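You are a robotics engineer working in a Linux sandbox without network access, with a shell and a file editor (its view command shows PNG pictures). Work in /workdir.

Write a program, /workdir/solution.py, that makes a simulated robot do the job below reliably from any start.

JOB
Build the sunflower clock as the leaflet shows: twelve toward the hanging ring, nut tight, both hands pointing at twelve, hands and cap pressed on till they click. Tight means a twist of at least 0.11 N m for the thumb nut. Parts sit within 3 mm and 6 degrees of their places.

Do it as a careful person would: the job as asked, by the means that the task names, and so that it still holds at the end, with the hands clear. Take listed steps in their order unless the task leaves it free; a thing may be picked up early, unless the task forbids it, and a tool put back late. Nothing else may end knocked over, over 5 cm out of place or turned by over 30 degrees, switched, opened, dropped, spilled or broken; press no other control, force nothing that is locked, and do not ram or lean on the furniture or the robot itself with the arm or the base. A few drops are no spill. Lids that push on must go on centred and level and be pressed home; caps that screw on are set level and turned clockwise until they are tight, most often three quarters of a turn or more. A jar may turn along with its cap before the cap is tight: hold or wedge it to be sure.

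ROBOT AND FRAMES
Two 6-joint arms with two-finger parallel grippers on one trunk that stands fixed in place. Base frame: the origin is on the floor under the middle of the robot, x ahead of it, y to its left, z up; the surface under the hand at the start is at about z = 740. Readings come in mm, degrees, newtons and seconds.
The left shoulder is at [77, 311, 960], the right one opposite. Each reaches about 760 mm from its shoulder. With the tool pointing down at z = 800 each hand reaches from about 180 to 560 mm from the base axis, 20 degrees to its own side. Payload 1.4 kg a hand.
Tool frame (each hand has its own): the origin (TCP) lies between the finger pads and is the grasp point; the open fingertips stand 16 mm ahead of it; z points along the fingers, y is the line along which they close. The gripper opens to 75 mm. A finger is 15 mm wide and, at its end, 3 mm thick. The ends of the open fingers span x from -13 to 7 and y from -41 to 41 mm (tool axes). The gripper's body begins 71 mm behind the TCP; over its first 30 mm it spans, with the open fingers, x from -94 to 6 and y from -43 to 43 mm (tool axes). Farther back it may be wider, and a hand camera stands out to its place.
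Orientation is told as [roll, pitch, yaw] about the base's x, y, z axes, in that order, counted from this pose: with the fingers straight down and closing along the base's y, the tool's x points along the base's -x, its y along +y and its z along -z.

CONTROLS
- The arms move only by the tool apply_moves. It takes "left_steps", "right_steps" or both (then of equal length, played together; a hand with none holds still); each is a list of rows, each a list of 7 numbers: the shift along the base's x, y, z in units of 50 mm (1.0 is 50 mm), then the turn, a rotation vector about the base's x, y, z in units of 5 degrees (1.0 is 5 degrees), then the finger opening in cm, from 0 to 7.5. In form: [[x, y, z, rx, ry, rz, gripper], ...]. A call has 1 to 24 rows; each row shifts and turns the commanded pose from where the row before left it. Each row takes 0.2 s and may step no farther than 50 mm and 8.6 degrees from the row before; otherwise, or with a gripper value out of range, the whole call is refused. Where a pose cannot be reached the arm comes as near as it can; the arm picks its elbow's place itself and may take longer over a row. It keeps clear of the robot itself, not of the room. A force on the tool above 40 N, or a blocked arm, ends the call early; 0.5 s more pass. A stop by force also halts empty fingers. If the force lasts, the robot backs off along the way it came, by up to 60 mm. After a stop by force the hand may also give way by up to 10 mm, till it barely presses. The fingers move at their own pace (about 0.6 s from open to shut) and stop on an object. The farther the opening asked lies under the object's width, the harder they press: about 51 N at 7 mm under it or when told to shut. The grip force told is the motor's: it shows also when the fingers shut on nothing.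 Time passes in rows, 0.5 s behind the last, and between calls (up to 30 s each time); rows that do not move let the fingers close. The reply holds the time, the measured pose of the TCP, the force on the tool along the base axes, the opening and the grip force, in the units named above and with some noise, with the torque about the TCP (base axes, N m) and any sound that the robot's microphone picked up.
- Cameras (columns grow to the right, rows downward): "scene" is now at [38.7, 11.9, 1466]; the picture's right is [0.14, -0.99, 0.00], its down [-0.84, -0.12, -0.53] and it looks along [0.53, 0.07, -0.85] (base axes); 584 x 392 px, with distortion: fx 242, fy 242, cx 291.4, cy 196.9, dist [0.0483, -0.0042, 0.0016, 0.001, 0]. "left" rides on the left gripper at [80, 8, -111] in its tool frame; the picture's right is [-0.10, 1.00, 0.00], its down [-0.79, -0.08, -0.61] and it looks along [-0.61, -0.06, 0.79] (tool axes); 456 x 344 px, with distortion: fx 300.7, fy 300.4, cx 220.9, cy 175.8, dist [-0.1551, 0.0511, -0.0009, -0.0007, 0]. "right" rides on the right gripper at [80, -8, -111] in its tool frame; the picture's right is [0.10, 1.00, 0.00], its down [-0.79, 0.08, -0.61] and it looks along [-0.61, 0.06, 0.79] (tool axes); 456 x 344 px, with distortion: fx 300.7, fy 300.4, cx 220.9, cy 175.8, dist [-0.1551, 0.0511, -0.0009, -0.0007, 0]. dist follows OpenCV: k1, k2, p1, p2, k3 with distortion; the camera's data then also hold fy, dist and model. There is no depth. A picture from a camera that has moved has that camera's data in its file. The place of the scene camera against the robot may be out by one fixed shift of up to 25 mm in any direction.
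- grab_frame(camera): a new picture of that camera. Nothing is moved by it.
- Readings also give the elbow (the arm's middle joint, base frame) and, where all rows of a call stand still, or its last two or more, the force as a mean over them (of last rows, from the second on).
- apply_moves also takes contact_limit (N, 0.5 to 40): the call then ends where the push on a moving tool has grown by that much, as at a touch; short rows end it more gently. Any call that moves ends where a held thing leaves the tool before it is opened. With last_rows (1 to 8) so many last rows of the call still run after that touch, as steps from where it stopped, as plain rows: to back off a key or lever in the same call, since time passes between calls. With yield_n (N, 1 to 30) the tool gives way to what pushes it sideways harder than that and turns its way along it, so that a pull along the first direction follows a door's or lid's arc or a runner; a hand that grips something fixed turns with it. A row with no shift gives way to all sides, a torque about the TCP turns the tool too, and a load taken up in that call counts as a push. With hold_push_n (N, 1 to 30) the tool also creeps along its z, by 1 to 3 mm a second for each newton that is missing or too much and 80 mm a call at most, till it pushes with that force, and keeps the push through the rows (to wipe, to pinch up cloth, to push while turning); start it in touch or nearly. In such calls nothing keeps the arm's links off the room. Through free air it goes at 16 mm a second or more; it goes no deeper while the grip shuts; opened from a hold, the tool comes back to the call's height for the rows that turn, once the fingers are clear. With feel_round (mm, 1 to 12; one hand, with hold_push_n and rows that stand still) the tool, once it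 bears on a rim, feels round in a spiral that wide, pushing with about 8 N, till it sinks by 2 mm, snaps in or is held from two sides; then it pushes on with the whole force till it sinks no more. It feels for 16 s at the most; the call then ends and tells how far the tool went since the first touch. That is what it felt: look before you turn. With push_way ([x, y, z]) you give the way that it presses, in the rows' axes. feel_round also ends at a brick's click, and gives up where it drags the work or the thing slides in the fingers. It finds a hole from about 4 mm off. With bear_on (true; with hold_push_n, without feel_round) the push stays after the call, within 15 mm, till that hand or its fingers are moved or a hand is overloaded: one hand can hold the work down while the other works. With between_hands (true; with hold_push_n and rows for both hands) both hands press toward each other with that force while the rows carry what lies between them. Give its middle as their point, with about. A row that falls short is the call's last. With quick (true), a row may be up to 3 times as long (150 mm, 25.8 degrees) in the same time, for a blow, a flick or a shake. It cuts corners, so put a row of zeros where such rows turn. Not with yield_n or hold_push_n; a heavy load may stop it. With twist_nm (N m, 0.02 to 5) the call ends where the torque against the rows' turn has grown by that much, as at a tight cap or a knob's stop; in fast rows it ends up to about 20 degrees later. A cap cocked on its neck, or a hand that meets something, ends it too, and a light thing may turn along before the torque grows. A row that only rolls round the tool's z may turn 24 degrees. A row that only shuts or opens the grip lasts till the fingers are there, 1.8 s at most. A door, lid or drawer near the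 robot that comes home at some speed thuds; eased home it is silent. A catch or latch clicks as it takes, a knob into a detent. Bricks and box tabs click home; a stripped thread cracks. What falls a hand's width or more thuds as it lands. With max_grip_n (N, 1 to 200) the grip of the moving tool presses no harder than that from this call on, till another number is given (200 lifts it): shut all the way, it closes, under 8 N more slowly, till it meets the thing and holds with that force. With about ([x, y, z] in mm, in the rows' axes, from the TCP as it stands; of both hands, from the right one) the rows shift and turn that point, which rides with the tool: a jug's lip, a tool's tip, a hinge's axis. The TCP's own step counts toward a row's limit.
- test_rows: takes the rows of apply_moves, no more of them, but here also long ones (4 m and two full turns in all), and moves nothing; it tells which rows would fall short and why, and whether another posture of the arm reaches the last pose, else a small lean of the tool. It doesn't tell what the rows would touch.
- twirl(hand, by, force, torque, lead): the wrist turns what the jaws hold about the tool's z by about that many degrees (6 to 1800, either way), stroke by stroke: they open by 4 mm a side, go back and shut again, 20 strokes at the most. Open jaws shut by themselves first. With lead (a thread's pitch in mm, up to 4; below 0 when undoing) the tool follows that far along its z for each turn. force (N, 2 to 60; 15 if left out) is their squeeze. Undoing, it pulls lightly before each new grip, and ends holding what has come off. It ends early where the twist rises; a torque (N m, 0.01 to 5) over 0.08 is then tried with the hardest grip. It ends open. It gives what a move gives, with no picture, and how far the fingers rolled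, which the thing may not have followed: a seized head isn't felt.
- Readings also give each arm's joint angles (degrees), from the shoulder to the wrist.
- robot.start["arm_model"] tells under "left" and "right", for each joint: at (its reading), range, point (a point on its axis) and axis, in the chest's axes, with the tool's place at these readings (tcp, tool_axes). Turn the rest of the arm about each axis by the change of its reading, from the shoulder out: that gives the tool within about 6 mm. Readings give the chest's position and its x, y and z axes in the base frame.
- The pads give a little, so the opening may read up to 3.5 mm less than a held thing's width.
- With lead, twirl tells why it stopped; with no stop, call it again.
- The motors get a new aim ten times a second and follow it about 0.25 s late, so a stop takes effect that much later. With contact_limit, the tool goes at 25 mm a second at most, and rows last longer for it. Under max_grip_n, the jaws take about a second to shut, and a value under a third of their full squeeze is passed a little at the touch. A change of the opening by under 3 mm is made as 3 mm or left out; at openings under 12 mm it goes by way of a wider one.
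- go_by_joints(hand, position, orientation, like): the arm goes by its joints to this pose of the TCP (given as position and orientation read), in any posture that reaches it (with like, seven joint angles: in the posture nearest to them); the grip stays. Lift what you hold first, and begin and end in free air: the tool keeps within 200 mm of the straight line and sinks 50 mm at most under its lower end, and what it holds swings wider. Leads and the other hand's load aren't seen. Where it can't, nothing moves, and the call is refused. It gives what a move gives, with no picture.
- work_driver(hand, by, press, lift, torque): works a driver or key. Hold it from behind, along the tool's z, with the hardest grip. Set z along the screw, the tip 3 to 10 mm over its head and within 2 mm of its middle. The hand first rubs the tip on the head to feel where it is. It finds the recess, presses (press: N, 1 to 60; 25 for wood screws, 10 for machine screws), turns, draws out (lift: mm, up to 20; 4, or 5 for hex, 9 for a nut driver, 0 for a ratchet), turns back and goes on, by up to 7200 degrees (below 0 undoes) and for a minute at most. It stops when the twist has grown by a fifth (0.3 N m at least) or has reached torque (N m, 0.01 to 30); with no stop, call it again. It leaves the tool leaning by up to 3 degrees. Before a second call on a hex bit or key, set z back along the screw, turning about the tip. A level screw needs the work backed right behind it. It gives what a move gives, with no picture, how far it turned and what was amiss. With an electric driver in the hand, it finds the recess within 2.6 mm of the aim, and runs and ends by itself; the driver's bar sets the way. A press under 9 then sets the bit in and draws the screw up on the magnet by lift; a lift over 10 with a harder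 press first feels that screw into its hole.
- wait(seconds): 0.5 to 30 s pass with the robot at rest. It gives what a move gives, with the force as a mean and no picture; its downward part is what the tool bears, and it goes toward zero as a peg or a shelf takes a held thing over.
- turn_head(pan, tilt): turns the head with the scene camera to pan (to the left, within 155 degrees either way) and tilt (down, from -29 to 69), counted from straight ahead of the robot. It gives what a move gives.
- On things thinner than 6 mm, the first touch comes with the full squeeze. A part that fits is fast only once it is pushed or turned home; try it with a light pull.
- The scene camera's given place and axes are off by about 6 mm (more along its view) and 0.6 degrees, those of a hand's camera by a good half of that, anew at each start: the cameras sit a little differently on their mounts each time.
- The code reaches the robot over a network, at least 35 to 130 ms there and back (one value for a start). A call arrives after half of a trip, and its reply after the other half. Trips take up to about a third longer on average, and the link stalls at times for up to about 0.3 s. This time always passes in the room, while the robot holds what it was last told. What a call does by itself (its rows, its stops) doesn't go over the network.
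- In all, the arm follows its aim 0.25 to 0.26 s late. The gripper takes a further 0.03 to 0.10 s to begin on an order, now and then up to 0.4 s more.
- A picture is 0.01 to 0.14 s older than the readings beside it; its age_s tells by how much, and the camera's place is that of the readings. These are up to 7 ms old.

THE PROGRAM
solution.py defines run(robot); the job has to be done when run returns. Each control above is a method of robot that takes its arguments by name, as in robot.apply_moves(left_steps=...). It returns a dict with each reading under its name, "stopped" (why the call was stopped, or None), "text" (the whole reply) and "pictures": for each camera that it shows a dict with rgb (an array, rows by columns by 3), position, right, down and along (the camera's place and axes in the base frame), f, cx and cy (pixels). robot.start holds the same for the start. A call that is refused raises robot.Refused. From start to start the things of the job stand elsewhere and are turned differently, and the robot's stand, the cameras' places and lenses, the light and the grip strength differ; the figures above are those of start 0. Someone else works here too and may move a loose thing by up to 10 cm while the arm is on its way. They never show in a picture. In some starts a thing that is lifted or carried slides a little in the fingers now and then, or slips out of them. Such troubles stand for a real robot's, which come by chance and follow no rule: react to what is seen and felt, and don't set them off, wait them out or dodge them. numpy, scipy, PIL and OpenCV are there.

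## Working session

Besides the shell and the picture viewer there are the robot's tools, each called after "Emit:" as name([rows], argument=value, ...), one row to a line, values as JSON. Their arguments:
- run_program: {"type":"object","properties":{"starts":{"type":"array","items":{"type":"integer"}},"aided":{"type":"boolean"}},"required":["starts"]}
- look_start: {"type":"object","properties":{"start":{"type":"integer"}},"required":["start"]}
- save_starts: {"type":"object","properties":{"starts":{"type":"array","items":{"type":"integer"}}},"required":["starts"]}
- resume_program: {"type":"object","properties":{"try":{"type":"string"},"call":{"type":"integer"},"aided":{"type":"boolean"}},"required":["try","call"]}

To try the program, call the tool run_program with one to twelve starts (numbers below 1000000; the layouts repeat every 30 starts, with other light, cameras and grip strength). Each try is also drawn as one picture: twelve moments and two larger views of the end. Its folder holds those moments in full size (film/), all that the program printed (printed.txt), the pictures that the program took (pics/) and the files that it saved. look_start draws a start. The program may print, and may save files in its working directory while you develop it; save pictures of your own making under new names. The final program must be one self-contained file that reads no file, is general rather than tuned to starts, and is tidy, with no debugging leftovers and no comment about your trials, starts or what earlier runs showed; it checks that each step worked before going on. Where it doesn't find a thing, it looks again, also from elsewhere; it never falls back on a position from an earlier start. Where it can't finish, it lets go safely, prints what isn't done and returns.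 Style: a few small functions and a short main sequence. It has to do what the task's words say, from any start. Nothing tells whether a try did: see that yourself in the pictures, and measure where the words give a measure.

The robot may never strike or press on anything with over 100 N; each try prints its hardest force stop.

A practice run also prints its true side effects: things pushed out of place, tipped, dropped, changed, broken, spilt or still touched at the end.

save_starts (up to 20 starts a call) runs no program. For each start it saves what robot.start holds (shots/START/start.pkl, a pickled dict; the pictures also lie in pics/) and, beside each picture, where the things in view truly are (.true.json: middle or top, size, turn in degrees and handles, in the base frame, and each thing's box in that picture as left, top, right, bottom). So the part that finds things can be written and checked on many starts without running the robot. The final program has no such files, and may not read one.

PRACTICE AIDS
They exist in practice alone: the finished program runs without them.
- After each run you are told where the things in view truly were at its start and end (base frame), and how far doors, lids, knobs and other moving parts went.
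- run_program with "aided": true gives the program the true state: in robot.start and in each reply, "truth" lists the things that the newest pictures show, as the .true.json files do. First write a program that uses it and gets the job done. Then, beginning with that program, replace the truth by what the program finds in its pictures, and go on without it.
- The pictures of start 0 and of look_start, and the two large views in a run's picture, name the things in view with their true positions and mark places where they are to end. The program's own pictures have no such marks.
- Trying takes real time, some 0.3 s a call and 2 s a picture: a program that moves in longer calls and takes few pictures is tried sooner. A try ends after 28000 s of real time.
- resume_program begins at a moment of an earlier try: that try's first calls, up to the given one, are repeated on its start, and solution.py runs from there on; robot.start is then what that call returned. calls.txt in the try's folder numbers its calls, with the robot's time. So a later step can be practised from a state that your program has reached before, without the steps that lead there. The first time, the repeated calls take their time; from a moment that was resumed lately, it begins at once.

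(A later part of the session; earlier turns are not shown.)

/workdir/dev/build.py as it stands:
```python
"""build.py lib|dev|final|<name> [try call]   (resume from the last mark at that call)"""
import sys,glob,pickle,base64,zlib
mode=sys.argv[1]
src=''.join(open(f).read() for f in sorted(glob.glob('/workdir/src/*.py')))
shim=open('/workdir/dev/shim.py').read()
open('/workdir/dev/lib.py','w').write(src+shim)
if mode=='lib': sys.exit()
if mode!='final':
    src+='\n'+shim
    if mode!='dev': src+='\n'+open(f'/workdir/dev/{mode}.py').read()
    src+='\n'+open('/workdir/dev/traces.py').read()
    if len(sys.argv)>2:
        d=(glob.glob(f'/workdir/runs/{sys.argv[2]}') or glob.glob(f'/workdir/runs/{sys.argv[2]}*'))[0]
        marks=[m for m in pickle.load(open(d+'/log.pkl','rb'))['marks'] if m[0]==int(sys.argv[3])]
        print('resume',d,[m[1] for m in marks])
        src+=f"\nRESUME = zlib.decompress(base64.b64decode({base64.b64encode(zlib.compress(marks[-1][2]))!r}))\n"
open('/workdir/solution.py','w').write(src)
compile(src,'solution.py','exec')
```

```bash
cd /workdir && python3 dev/build.py final && cp solution.py /tmp/final062.py && rm -rf /tmp/src062 && cp -r src /tmp/src062 && awk 'length>120' solution.py | wc -l && python3 -m pyflakes solution.py; grep -n "open(\|pickle\|imwrite\|truth\|mark(" solution.py | head; ls runs | sed 's/.*start//' | sort -n | uniq | tr '\n' ' '; cat solution.py | sed -n 1,560p
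```

```text
0
0 1 2 3 4 5 6 7 8 9 12 14 17 19 20 21 23 29 32 34 37 42 43 44 46 47 49 51 53 59 61 62 64 72 73 74 76 77 79 81 83 89 91 94 95 98 102 103 106 107 111 115 118 119 120 122 123 126 127 129 130 131 134 135 138 139 140 141 142 143 144 145 146 147 148 149 151 152 153 154 155 156 157 158 159 164 182 183 184 186 187 188 190 192 194 196 198 199 200 201 202 203 204 205 206 207 208 209 210 211 213 215 219 221 223 225 227 228 230 233 234 238 1200 1232 1264 1296 1328 1360 1392 1426 1458 1490 1524 1559 2003 2005 2010 2017 2025 2034 2041 2047 2049 2096 """Builds the sunflower clock: petals, face, thumb nut, hour hand, minute hand, cap.

Lengths are in mm and angles in degrees; a pose is a 4 x 4 matrix in the base frame.
"""
import contextlib
import functools
import itertools
from collections import namedtuple
from operator import itemgetter

import cv2
import numpy as np
from numpy.linalg import inv, norm
from scipy.ndimage import gaussian_filter1d
from scipy.spatial import ConvexHull
from scipy.spatial.transform import Rotation

TABLE, BOARD = 740.0, 749.0
SIDES = {"left": 1, "right": -1}
second = itemgetter(1)


class Missed(Exception):
    """A step did not work out as it should."""


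# ---------------------------------------------------------------- poses and joints

def frame(place=(0, 0, 0), yaw=0.0, pitch=0.0, roll=0.0):
    cy, cp, cr = np.cos(np.radians([yaw, pitch, roll]))
    sy, sp, sr = np.sin(np.radians([yaw, pitch, roll]))
    return np.array([[cy * cp, cy * sp * sr - sy * cr, cy * sp * cr + sy * sr, place[0]],
                     [sy * cp, sy * sp * sr + cy * cr, sy * sp * cr - cy * sr, place[1]],
                     [-sp, cp * sr, cp * cr, place[2]], [0, 0, 0, 1]])


FLIP = frame(pitch=180)
TIP = np.array([2.0, 0, 16])  # middle of the fingertips in the tool frame


def carry(pose, points):
    return np.asarray(points) @ pose[:3, :3].T + pose[:3, 3]


def raised(pose, height):
    return frame((0, 0, height)) @ pose


def level(pose, height):
    return frame((*pose[:2, 3], height), heading(pose))


def unit(vectors):
    return vectors / norm(vectors, axis=-1, keepdims=True)


def wrap(angle, period=360):
    return (angle + period / 2) % period - period / 2


def bearing(vector):
    return np.degrees(np.arctan2(vector[1], vector[0]))


def heading(pose):
    return bearing(pose[:2, 0])


def tilt(pose):
    return np.degrees(np.arccos(np.clip(pose[2, 2], -1, 1)))


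def apart(a, b):
    return norm(a[:2, 3] - b[:2, 3])


def nudge(pose, change):
    """The pose shifted and turned (rotation vector) along its own axes."""
    step = frame(change[:3])
    step[:3, :3] = Rotation.from_rotvec(change[3:], degrees=True).as_matrix()
    return pose @ step


def gap(a, b):
    """The change that nudges pose a into pose b."""
    step = inv(a) @ b
    return np.r_[step[:3, 3], Rotation.from_matrix(step[:3, :3]).as_rotvec(degrees=True)]


def between(a, b, share):
    return nudge(a, share * gap(a, b))


def swung(pose, pivot, place):
    """The pose turned about a pivot till it lies in line with a place."""
    turn = frame(pivot)
    turn[:3, :3] = Rotation.align_vectors([place - pivot], [pose[:3, 3] - pivot])[0].as_matrix()
    return turn @ frame(-pivot) @ pose


def shoulder(side):
    return np.array([60.0, 300 * SIDES[side], 960])


def tool_pose(side, q):
    """Joints: swing, shoulder, elbow, wrist pitch, wrist roll, spin."""
    return (frame(shoulder(side), q[0]) @ frame((20, 0, 0), pitch=q[1]) @ frame((0, 0, 264), pitch=q[2] - 90)
            @ frame((245, 0, 60), pitch=q[3] - 90) @ frame((0, 0, -74), roll=q[4]) @ frame(yaw=q[5])
            @ frame((-44, 0, -166.3)) @ FLIP)


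def joints_for(side, pose):
    """The joints that give a tool pose. The arm is never quite stretched: it falls short instead."""
    wrist = carry(pose, (-44, 0, -166.3)) - shoulder(side)
    swing = bearing(wrist)
    turn = frame(yaw=-swing) @ pose @ FLIP
    pitch = np.arctan2(turn[0, 2], turn[2, 2])
    roll, spin = -np.arcsin(turn[1, 2]), np.arctan2(turn[1, 0], turn[1, 1])
    fore, up = np.hypot(245, 60), wrist[2] + 74 * np.cos(pitch)
    out = min(norm(wrist[:2]) - 20 + 74 * np.sin(pitch), np.sqrt(max(501 ** 2 - up ** 2, 0)))
    bend = np.arccos(np.clip((out ** 2 + up ** 2 - 264 ** 2 - fore ** 2) / (2 * 264 * fore), -1, 1))
    lift = np.arctan2(out, up) - np.arctan2(fore * np.sin(bend), 264 + fore * np.cos(bend))
    elbow = bend + np.arctan2(60, 245)
    return np.r_[swing, np.degrees([lift, elbow, pitch - lift - elbow + np.pi, roll, spin])]


def joint_margin(q):
    """How many degrees the joint nearest to its limit has left."""
    return min(q[1] + 20, q[2] - 43, 160 - q[2], 85 - abs(q[3]), 80 - abs(q[4]), 112 - abs(q[5]))


def rates(function, at):
    """The Jacobian of a function."""
    base = function(at)
    return np.column_stack([(function(at + 1e-3 * e) - base) * 1e3 for e in np.eye(len(at))])


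# ---------------------------------------------------------------- shapes of the parts

class Shape:
    """A body made of convex solids, each given as (colour, corner points)."""

    def __init__(self, solids, spacing=2.0):
        self.solids = solids
        self.colours = np.array([colour for colour, _ in solids])
        self.points = np.vstack([points for _, points in solids])
        self.radius = norm(self.points, axis=1).max()
        hulls = [ConvexHull(points) for _, points in solids]
        planes = [np.unique(hull.equations.round(5), axis=0) for hull in hulls]
        self.first = np.cumsum([0] + [len(p) for p in planes[:-1]])
        self.planes = np.vstack(planes).astype(np.float32)
        self.marks = np.array([[*mark, k] for k, hull in enumerate(hulls) for mark in edge_marks(hull, spacing)])

    def cast(self, eye, rays):
        """Distance and colour of the first solid that each ray meets, in the shape's own axes."""
        normals = self.planes[:, :3]
        slope = rays.astype(np.float32) @ normals.T
        slope[slope == 0] = 1e-9
        reach = -(normals @ eye + self.planes[:, 3]).astype(np.float32) / slope
        enter = np.maximum.reduceat(np.where(slope < 0, reach, 0), self.first, axis=1)
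        leave = np.minimum.reduceat(np.where(slope > 0, reach, np.inf), self.first, axis=1)
        enter[enter >= leave] = np.inf
        return enter.min(1), self.colours[enter.argmin(1)]


def edge_marks(hull, spacing):
    """Points along a solid's edges, each with the edge's direction and its two faces' normals."""
    for i, neighbours in enumerate(hull.neighbors):
        for j in neighbours[neighbours > i]:
            one, other = hull.equations[[i, j], :3]
            if one @ other < 0.9999:
                a, b = hull.points[np.intersect1d(hull.simplices[i], hull.simplices[j])]
                count = max(1, round(norm(b - a) / spacing))
                for share in (np.arange(count) + 0.5) / count:
                    yield [*(a + share * (b - a)), *unit(b - a), *one, *other]


def slab(half_outline, low, high, yaw=0.0):
    """A prism whose outline is mirrored in its x axis."""
    corners = [(x, y * s, z) for x, y in half_outline for s in (1, -1) for z in (low, high)]
    return carry(frame(yaw=yaw), np.unique(corners, axis=0))


def box(*ranges):
    return np.array(list(itertools.product(*ranges)), float)


def lathe(*profile, sides=24):
    angles = np.arange(sides) * 2 * np.pi / sides
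    return np.array([(r * np.cos(a), r * np.sin(a), z) for r, z in profile for a in angles])


def clock_hand(colour, blade, bore):
    return Shape([(colour, lathe((9, 0), (9, 8.5), (8.5, 9))), (colour, slab(blade, 0, 3)),
                  ("hole", lathe((bore, 8.9), (bore, 9.05), sides=12))], 1.5)


@functools.cache
def fingers(opening):
    levels = [(16, -2, 0, 3.0), (-10.5, -27, 0.4, 7.5), (-55, -69, 22, 26)]
    solids = []
    for s in (1, -1):
        rings = [[(x, s * (opening / 2 + y), z) for x, y in ((far, inner), (6, inner), (6, outer), (far, inner + 1))]
                 for z, far, inner, outer in levels]
        solids += [("dark", np.array(rings[0] + rings[1])), ("dark", np.array(rings[1] + rings[2]))]
    return Shape(solids)


PALM = Shape([("palm", box((-94, 10), (-70, 70), (-110, -60)))], 50)
TRAY = Shape([("grey", box((-170, 170), (-420, 420), (TABLE - BOARD, 0)))], 8)
ROUND_TRAY = Shape([("leaflet", box((180, 400), (-235, 235), (0, 300))),
                    ("counter", box((-400, 400), (-900, -585), (0, 220)))], 500)
STAND = Shape([("stand", box((0, 172), (-700, 700), (0, 895)))], 500)

# The clock's origin is the middle of the star's top, with x toward the hanging ring.
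STAR = BOARD + 24
RING = np.array([135.0, 0, -3])
SLOTS = [frame(yaw=22.5 + 45 * k) @ frame((85, 0, 0)) for k in range(8)]
FACE_SEAT, NUT_SEAT, HOUR_SEAT, MINUTE_SEAT, CAP_SEAT = (frame((0, 0, z)) for z in (10, 28, 38.7, 50, 59))
BACK_SHAPE = Shape(
    [("foot", lathe((87, -24), (87, -5.5), sides=32)), ("orange", lathe((98.1, -5.5), (98.1, 0), sides=48)),
     ("green", np.vstack([slab([(33.15, 11.15)], 0, 7.35, 22.5 + 45 * k) for k in range(8)])),
     ("boss", box((-7.8, 7.8), (-7.8, 7.8), (7.35, 23))), ("metal", lathe((4.3, 23), (4.3, 38.7), sides=12)),
     ("metal", lathe((3, 38.7), (3, 50), sides=12)), ("metal", lathe((2, 50), (2, 66), sides=12))]
    + [("orange", slab([(125, 0), (113, 12.4), (102, 20.2), (90, 26.5)], -5.5, 0, 45 * k)) for k in range(8)]
    + [("green", slab([(34.9, 2.4), (59.15, 16.07)], 0, 7.35, 45 * k)) for k in range(8)], 2.5)
PETAL_SHAPE = Shape([
    ("yellow", slab([(-50, 9.85), (-21.6, 6.7)], 0, 10)),
    ("yellow", slab([(-21.6, 11.4), (-8.9, 19.5), (7.9, 22.4), (25.7, 18.4), (40.1, 9), (50, 0)], 0, 10))])
FACE_SHAPE = Shape([("brown", lathe((66, 0), (66, 5), sides=64)), ("brown", lathe((18, 5), (18, 18))),
                    ("hole", box((-8.4, 8.4), (-8.4, 8.4), (17.9, 18.05)))])
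NUT_SHAPE = Shape([("brass", lathe((13.3, 0), (14, 0.7), (14, 8.3), (13.3, 9), sides=32)),
                   ("hole", lathe((5, 8.9), (5, 9.05), sides=16))])
HOUR_SHAPE = clock_hand("green", [(6, 2.9), (24.3, 6), (40, 0)], 3.2)
MINUTE_SHAPE = clock_hand("white", [(6, 3), (38, 4), (60, 0)], 2.2)
CAP_SHAPE = Shape([("red", lathe((7.4, 0), (7.5, 9.2), (4, 12)))], 1.5)
STANDING_NUT_SHAPE = Shape([("brass", carry(frame((-4.5, 0, 14), pitch=90), NUT_SHAPE.solids[0][1]))])
LYING_CAP_SHAPE = Shape([("red", carry(frame((-6, 0, 7.5), pitch=90), CAP_SHAPE.points))], 1.5)

# yaws: the turns to look for; hold: where the fingertips go to grip it; turns: how the hand may stand to it;
# lean: how far the hand may lean as it sets it;
# entries: the heights over its seat at which it has to find its way in, each with the aim that this takes
Part = namedtuple("Part", "name shape colour yaws width hold turns lean entries upright", defaults=[True])
ALL_ROUND, SQUARE, ALONG, ORIGIN = range(0, 360, 15), (0, 90, 180, 270), (0, 180, 155, 205), np.zeros(3)
BACK = Part("clock back", BACK_SHAPE, "green", range(0, 45, 5), 21, (0, 0, 11), SQUARE, 45, [(0, 0)])
PETAL = Part("petal", PETAL_SHAPE, "yellow", ALL_ROUND, 45, (8, 0, 0), (180, 0), 30, [(7.35, 0.6), (2.5, 0.6)])
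FACE = Part("face", FACE_SHAPE, "brown", [0], 36, (0, 0, 5), ALL_ROUND, 45, [(56, 2), (13, 0.5)])
NUT = Part("thumb nut", NUT_SHAPE, "brass", [0], 28, ORIGIN, [0], 20, [(38, 1.2), (11.7, 0.6)])
HOUR = Part("hour hand", HOUR_SHAPE, "green", ALL_ROUND, 18, ORIGIN, ALONG, 20, [(27.3, 0.6), (11.3, 0.4)])
MINUTE = Part("minute hand", MINUTE_SHAPE, "white", range(0, 360, 10), 18, ORIGIN, ALONG, 20, [(16, 0.4)])
CAP = Part("cap", CAP_SHAPE, "red", [0], 15, ORIGIN, [0], 20, [(7, 0.4)])
CAP_ON_SIDE = CAP._replace(shape=LYING_CAP_SHAPE, turns=(0, 180), upright=False)
CAP_ON_TOP = CAP._replace(upright=False)
NUT_ON_RIM = NUT._replace(shape=STANDING_NUT_SHAPE, turns=(0, 180), upright=False)


# ---------------------------------------------------------------- seeing

def ramp(value, zero, one):
    return np.clip((value - zero) / (one - zero), 0, 1)


TINTS = {  # how much a hue, saturation and brightness look like each colour, from 0 to 1
    "yellow": lambda h, s, v: np.maximum(
        ramp(s * h, 8, 38) * (0.4 + 0.6 * ramp(h, 34, 42)) * ramp(h, 88, 70) * ramp(v, 0.1, 0.35),
        0.4 * ramp(v, 0.85, 0.98) * ramp(s, 0.35, 0.2)),  # glare bleaches it
    "green": lambda h, s, v: ramp(h, 50, 90) * ramp(h, 180, 150) * ramp(s, 0.1, 0.28),
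    "orange": lambda h, s, v: ramp(h, 70, 48) * ramp(h, 10, 22) * ramp(s, 0.15, 0.85),
    "brass": lambda h, s, v: ramp(h, 70, 52) * ramp(h, 28, 38) * ramp(s, 0.3, 0.75) * ramp(v, 1.3, 0.5),
    "brown": lambda h, s, v: ramp(h, 44, 28) * ramp(h, -25, -5) * ramp(s, 0.08, 0.3) * ramp(v, 0.8, 0.45),
    "red": lambda h, s, v: ramp(abs(h), 20, 6) * ramp(s, 0.25, 0.65),
    "white": lambda h, s, v: ramp(v, 0.3, 1.0) * ramp(s, 0.45, 0.2),
    "grey": lambda h, s, v: ramp(s, 0.32, 0.2) * ramp(v, 0.15, 0.22) * ramp(v, 0.66, 0.56),
    "dark": lambda h, s, v: ramp(v, 0.6, 0.15) * ramp(s, 0.8, 0.3),
    "hole": lambda h, s, v: 1 - v ** 0.4,
}


def tint(rgb, colour):
    h, s, v = np.moveaxis(cv2.cvtColor(np.float32(rgb), cv2.COLOR_RGB2HSV), -1, 0)
    return TINTS[colour](wrap(h - 90) + 90, s, v)


def white_balance(picture):
    rgb = picture["rgb"] / 255
    grey = rgb[(tint(rgb, "grey") > 0.5) & (rgb.max(2) > 0.3)]
    return np.median(grey[:, 1:2] / grey, axis=0) if len(grey) > 500 else np.ones(3)


def camera_pose(picture):
    pose = frame(picture["position"])
    pose[:3, :3] = Rotation.from_matrix(np.c_[picture["right"], picture["down"], picture["along"]]).as_matrix()
    return pose


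class View:
    """A picture, the pose it was taken from, and the (shape, pose) pairs known to stand in it."""

    def __init__(self, picture, gains, pose, things=()):
        rgb = np.float32(picture["rgb"]) / 255
        self.rgb = np.float32(np.clip(rgb * (gains + (1 - gains) * ramp(rgb, 0.9, 1)), 0, 1))
        self.focal = np.array([picture["f"], picture.get("fy", picture["f"])])
        self.centre = np.array([picture["cx"], picture["cy"]])
        self.distortion = picture.get("dist", np.zeros(5))
        self.pose, self.things = pose, list(things)

    @property
    def eye(self):
        return self.pose[:3, 3]

    def project(self, points):
        local = carry(inv(self.pose), points)
        x, y = np.moveaxis(np.clip(local[..., :2] / np.maximum(local[..., 2:], 1e-3), -3, 3), -1, 0)
        k1, k2, p1, p2, k3 = self.distortion
        rr = np.minimum(x * x + y * y, 3)
        scale = 1 + rr * (k1 + rr * (k2 + rr * k3))
        return np.stack([x * scale + 2 * p1 * x * y + p2 * (rr + 2 * x * x),
                         y * scale + 2 * p2 * x * y + p1 * (rr + 2 * y * y)], -1) * self.focal + self.centre

    def sample(self, pixels):
        return cv2.remap(self.rgb, np.float32(pixels), None, cv2.INTER_CUBIC,
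                         borderMode=cv2.BORDER_REPLICATE).clip(0, 1)

    def covers(self, pixels):
        return np.all((pixels > 4) & (pixels < np.array(self.rgb.shape[1::-1]) - 5), axis=-1)

    def cast(self, points, extra=()):
        """Along the rays through the points: how far behind each the first thing lies, and its colour."""
        rays = points - self.eye
        ways = unit(rays)
        depth, colour = np.full(len(rays), np.inf), np.full(len(rays), "", "U8")
        for shape, pose in [*self.things, *extra]:
            eye = carry(inv(pose), self.eye)
            near = np.flatnonzero((ways @ (self.eye - pose[:3, 3])) ** 2 > eye @ eye - shape.radius ** 2)
            distance, hit = shape.cast(eye, ways[near] @ pose[:3, :3])
            first = distance < depth[near]
            depth[near[first]], colour[near[first]] = distance[first], hit[first]
        return depth - norm(rays, axis=1), colour

    def look_up(self, points, room=-8):
        """The colours at a 2-D array of points, and which of them are in view with some room behind them."""
        pixels = self.project(points)
        free = self.cast(points.reshape(-1, 3))[0].reshape(points.shape[:2]) > room
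        return self.sample(pixels), self.covers(pixels) & free


def outline(view, shape, pose):
    """The marks on a shape's visible outline, with their colours and outward normals in the picture."""
    points = carry(pose, shape.marks[:, :3])
    way, one, other = (shape.marks[:, i:i + 3] @ pose[:3, :3].T for i in (3, 6, 9))
    rays = points - view.eye
    index = np.flatnonzero(((one * rays).sum(1) * (other * rays).sum(1) < 0) & view.covers(view.project(points)))
    points, rays, way = points[index], rays[index], way[index]
    out = unit(np.cross(rays, way))
    out *= (np.sign((out * (one + other)[index]).sum(1)) * (rays @ view.pose[:3, 2]) / view.focal[0])[:, None]
    colours = shape.colours[shape.marks[index, 12].astype(int)]
    keep = np.isin(colours, [*TINTS, "metal"])
    for offset, allowance in ((-2.5, 10), (-1, 4), (1, 10), (3, 10)):
        behind, seen = view.cast(points + offset * out, [(shape, pose)])
        keep &= ((seen == colours) == (offset < 0)) & (behind > -allowance - 3 * norm(offset * out, axis=1))
    pixels = view.project(points)
    normals = unit(view.project(points + 0.1 * way) - pixels)[:, ::-1] * [1, -1]
    normals *= np.sign((normals * (view.project(points + out) - pixels)).sum(1))[:, None]
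    return shape.marks[index[keep], :3], colours[keep], pixels[keep], normals[keep]


def find_edges(view, colours, pixels, normals, reach):
    """Along each normal: the offset in pixels at which the colour ends, and how sure that is."""
    steps = np.arange(-reach - 3, reach + 3.01, 0.5)
    lines = pixels[:, None] + steps[:, None] * normals[:, None]
    strips = sum(view.sample(lines + k * normals[:, None, ::-1] * [1, -1]) for k in (-1, 0, 1)) / 3
    drop = np.full(strips.shape[:2], 0.12)
    for colour in set(colours) - {"metal"}:
        own = tint(strips[colours == colour], colour)
        drop[colours == colour] = -6.3 * gaussian_filter1d(own, 2.5, axis=1, order=1)
    slope = norm(gaussian_filter1d(strips, 1.2, axis=1, order=1), axis=2)
    peak = (slope >= np.roll(slope, 1, 1)) & (slope > np.roll(slope, -1, 1)) & (abs(steps) <= reach)
    best = (peak * drop * np.sqrt(slope) * np.exp(-0.5 * (steps / reach) ** 2)).argmax(1).clip(1, len(steps) - 2)
    row = np.arange(len(best))
    before, at, after = (slope[row, best + k] for k in (-1, 0, 1))
    fine = np.clip((before - after) / np.minimum(before - 2 * at + after, -1e-9), -1, 1) / 4
    return steps[best] + fine, ramp(drop[row, best], 0.02, 0.16) * ramp(at, 0.003, 0.012) * peak[row, best]


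def edge_terms(view, shape, pose, reach):
    """Per outline mark: how it moves with the pose, how far off it is, and its weight."""
    marks, colours, pixels, normals = outline(view, shape, pose)
    if len(marks) == 0:
        return np.zeros((0, 8))
    slopes = rates(lambda change: (view.project(carry(nudge(pose, change), marks)) * normals).sum(1), np.zeros(6))
    return np.column_stack([slopes, *find_edges(view, colours, pixels, normals, reach)])


def fit(view, shape, guess, slack, reaches=(12, 8, 5, 3, 2, 2), axes=np.eye(4), first_step=np.zeros(3)):
    """The pose near a guess that lays the shape's outline on the picture's edges, and the share that agrees.

    The slack tells how far the pose may stray along and round some axes that are fixed to the shape.
    """
    stray = rates(lambda change: gap(axes, nudge(np.eye(4), change) @ axes) / slack, np.zeros(6))
    pose, pull = frame(first_step) @ guess, stray.T @ stray
    for reach in reaches:
        terms = edge_terms(view, shape, pose, reach)
        if len(terms) < 12:
            return pose, 0.0
        slopes, offsets, sure = terms[:, :6], terms[:, 6], terms[:, 7]
        change, back = np.zeros(6), gap(pose, guess)
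        for scale in np.geomspace(reach, reach / 5, 6):
            weights = sure / (1 + ((offsets - slopes @ change) / scale) ** 2) ** 2
            change = np.linalg.solve(slopes.T @ (slopes * weights[:, None]) + pull,
                                     slopes.T @ (weights * offsets) + pull @ back)
        pose = nudge(pose, change)
    return pose, float(np.mean((sure > 0.2) & (abs(offsets - slopes @ change) < 1)))


def fit_round(view, shape, guess, slack, axes=np.eye(4)):
    """A close fit at the guess or, if that agrees clearly less, the best of some looser fits round it."""
    pose, share = fit(view, shape, guess, slack, (4, 3, 2, 2), axes)
    if share > 0.8:
        return pose, share
    steps = box((-4, 0, 4), (-4, 0, 4)) @ view.pose[:3, :2].T
    other = max((fit(view, shape, guess, slack, (10, 6, 4, 2, 2), axes, step) for step in steps), key=second)
    return other if other[1] > share + 0.12 else (pose, share)


def stencil(shape, colour, yaw, slant, step):
    """What a shape covers of a plan view, seen at a slant, and a band round that."""
    solids = [carry(frame(yaw=yaw), points) for own, points in shape.solids if own == colour]
    flat = [(points[:, :2] + points[:, 2:] * slant) / step for points in solids]
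    band = max(2, round(6 / step))
    half = int(max(abs(points).max() for points in flat)) + band + 2
    inner = np.zeros((2 * half + 1, 2 * half + 1), np.uint8)
    for points in flat:
        cv2.fillConvexPoly(inner, cv2.convexHull(np.int32((points + half) * 16)), 1, shift=4)
    grown = cv2.dilate(inner, cv2.getStructuringElement(cv2.MORPH_ELLIPSE, (2 * band + 1, 2 * band + 1)))
    return np.float32(inner), np.float32(grown - inner)


def search(view, shape, colour, yaws, middle, half, step):
    """Yields (score, pose), best first, where the picture, laid flat, has a patch of that colour and shape."""
    x, y = np.meshgrid(*(np.arange(-reach, reach, step) for reach in half))
    points = np.stack([x, y, 0 * x], -1) + middle
    rgb, seen = view.look_up(points, 15)
    seen = cv2.erode(np.float32(seen), np.ones((5, 5)))
    wide = np.ones((int(shape.points[:, 1].max() / step) * 2 + 5,) * 2)
    own = cv2.morphologyEx(np.float32(tint(rgb, colour) * seen), cv2.MORPH_TOPHAT, wide)
    ray = middle - view.eye
    scores = []
    for yaw in yaws:
        means = []
        for mask in stencil(shape, colour, yaw, ray[:2] / max(-ray[2], 20), step):
            total, area = (cv2.filter2D(image, -1, mask, borderType=cv2.BORDER_CONSTANT) for image in (own, seen))
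            means.append((total / np.maximum(area, 0.5), area / mask.sum()))
        scores.append((means[0][0] - means[1][0]) * ramp(means[0][1], 0.2, 0.8) * ramp(means[1][1], 0.1, 0.5))
    best, turn = np.max(scores, 0), np.argmax(scores, 0)
    while best.max() > 0:
        at = np.unravel_index(best.argmax(), best.shape)
        pose = frame(points[at], yaws[turn[at]])
        yield float(best[at]), pose
        best[norm(carry(inv(pose), points) / (1.3, 0.8, 1), axis=2) < shape.radius] = 0


Sighting = namedtuple("Sighting", "pose score part")


def closer_look(view, part, pose, slack, reaches):
    """Fits a part to a patch of its colour, in each way that it may lie there."""
    guesses = [(part, pose)] + [(part, pose @ frame((10, 0, 0), 180))] * (part is PETAL)
    if part is CAP:
        guesses += [(CAP_ON_SIDE, pose @ frame(yaw=yaw)) for yaw in range(0, 360, 30)]
    if part is NUT:
        ray = view.eye - pose[:3, 3]
        taller = frame(np.r_[ray[:2], 0] * 9 / ray[2]) @ pose
        guesses += [(NUT_ON_RIM, taller @ frame(yaw=yaw)) for yaw in range(0, 180, 20)]
    pose, share, part = max(((*fit(view, kind.shape, guess, slack, reaches), kind) for kind, guess in guesses),
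                            key=lambda one: one[1] + (0.28 if part is NUT else 0.05) * one[2].upright)
    if part is CAP:
        red = view.sample(view.project(carry(pose, [lathe((radius, 12)) for radius in (1, 2, 3, 4)])))[..., 0]
        part = CAP_ON_TOP if red.min() < 0.57 * np.percentile(red, 75) else CAP  # its hole is dark
    if part is FACE:
        pose, match = toward_twelve(view, pose)
        share *= ramp(match, 0.2, 0.5)
    return Sighting(pose, share, part)


def spot(view, part, middle, half, step, count, resting):
    """The likeliest few sightings of a part; resting(pose) tells the height and slack it has there."""
    found = []
    reaches = np.geomspace(2 + max(6, part.shape.radius / 7) * view.focal[0] / norm(middle - view.eye), 2, 5)
    for score, pose in itertools.islice(search(view, part.shape, part.colour, part.yaws, middle, half, step), count):
        height, slack = resting(pose)
        ray = pose[:3, 3] - view.eye
        seen = closer_look(view, part, frame(ray * (height - pose[2, 3]) / ray[2]) @ pose, slack, reaches)
        enough = 0.32 if part is PETAL or seen.part is NUT_ON_RIM else 0.5  # these may show little of their colour
        found.append(seen._replace(score=min(score / enough, 1) * seen.score))
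    return sorted(found, key=second, reverse=True)


def spot_board(view):
    """The board's pose, and the share of its outline that agrees."""
    _, guess = next(search(view, TRAY, "grey", range(-12, 13, 3), np.array([550, 50, BOARD]), (330, 700), 8))
    return fit(view, TRAY, guess, (40, 40, 15, 0.2, 0.2, 1), (20, 12, 8, 5, 3, 2, 2))


def turned_like(clock, other):
    """The star looks the same every 45 degrees: of those poses, the one that points most like another."""
    return clock @ frame(yaw=45 * round(wrap(heading(other) - heading(clock)) / 45))


def toward_ring(view, clock):
    """A clock pose, turned so that it points at the hanging ring if that stands out."""
    circles = np.array([lathe((radius, 0)) + RING for radius in (12, 5, 19)])
    shifted = np.vstack([circles + (x, y, 0) for x in (-2, 0, 2) for y in (-2, 0, 2)])

    def contrast(pose):
        rgb, seen = view.look_up(carry(pose, shifted))
        on, inside, outside = np.moveaxis(rgb[..., 2].reshape(9, 3, -1), 1, 0)
        return max(np.mean(on - np.maximum(inside, outside), axis=1).max() * seen.mean(), 0.03)

    return max((clock @ frame(yaw=yaw) for yaw in range(0, 360, 45)), key=contrast)


@functools.cache
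def dial():
    """Points in rings round the face, and how light its numerals and its pointer make each."""
    drawing, font = np.zeros((700, 700), np.float32), cv2.FONT_HERSHEY_SIMPLEX
    for hour in range(1, 13):
        width, height = cv2.getTextSize(str(hour), font, 2.6, 10)[0]
        x, y = 350 + 258 * np.sin(hour * np.pi / 6), 350 - 258 * np.cos(hour * np.pi / 6)
        cv2.putText(drawing, str(hour), (int(x - width / 2) + 3, int(y + height / 2) - 4), font, 2.6, 1, 10)
    cv2.fillConvexPoly(drawing, np.array([(350, 145), (325, 190), (375, 190)]), 1)
    points = np.array([lathe((radius, 5.5), sides=720) for radius in range(28, 63)])
    pixels = np.float32(350 - 5 * points[..., 1::-1])
    light = cv2.remap(cv2.GaussianBlur(drawing, (0, 0), 5), pixels, None, cv2.INTER_LINEAR)
    return points, light - light.mean()


def toward_twelve(view, face):
    """A face pose, turned so that it points at the twelve, and how well the numerals match."""
    points, drawn = dial()
    rgb, seen = view.look_up(carry(face, points))
    light = (rgb[..., 2] - rgb[..., 2][seen].sum() / max(seen.sum(), 1)) * seen
    match = np.fft.irfft(np.fft.rfft(light) * np.fft.rfft(drawn).conj()).sum(0)
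    return face @ frame(yaw=match.argmax() / 2), match.max() / (norm(light) * norm(drawn) + 1e-9)


# ---------------------------------------------------------------- moving

CRUISE = 885.0  # height of the tool between places
STIFFNESS = np.array([80, 80, 80, 20, 12, 12]) * 1000 * np.radians(1) ** 2  # N mm for one degree squared
FRICTION = np.array([[-0.5, -1.9, -1.1, -1.15, -0.75, -0.7], [0.5, 1.3, 1.1, 1.15, 0.75, 0.7]])
LIMITS = np.array([140, 110, 170, 85.5, 85, 116])
HOME = np.array([0, 30, 90, 60, 0, 0])


class Arm:
    """An arm whose readings are off by errors, and whose aim has to lead them against friction."""

    def __init__(self, robot, side):
        self.robot, self.side = robot, side
        self.errors, self.leads, self.clicked = np.zeros(9), FRICTION.copy(), False
python3.13: No module named pyflakes
```

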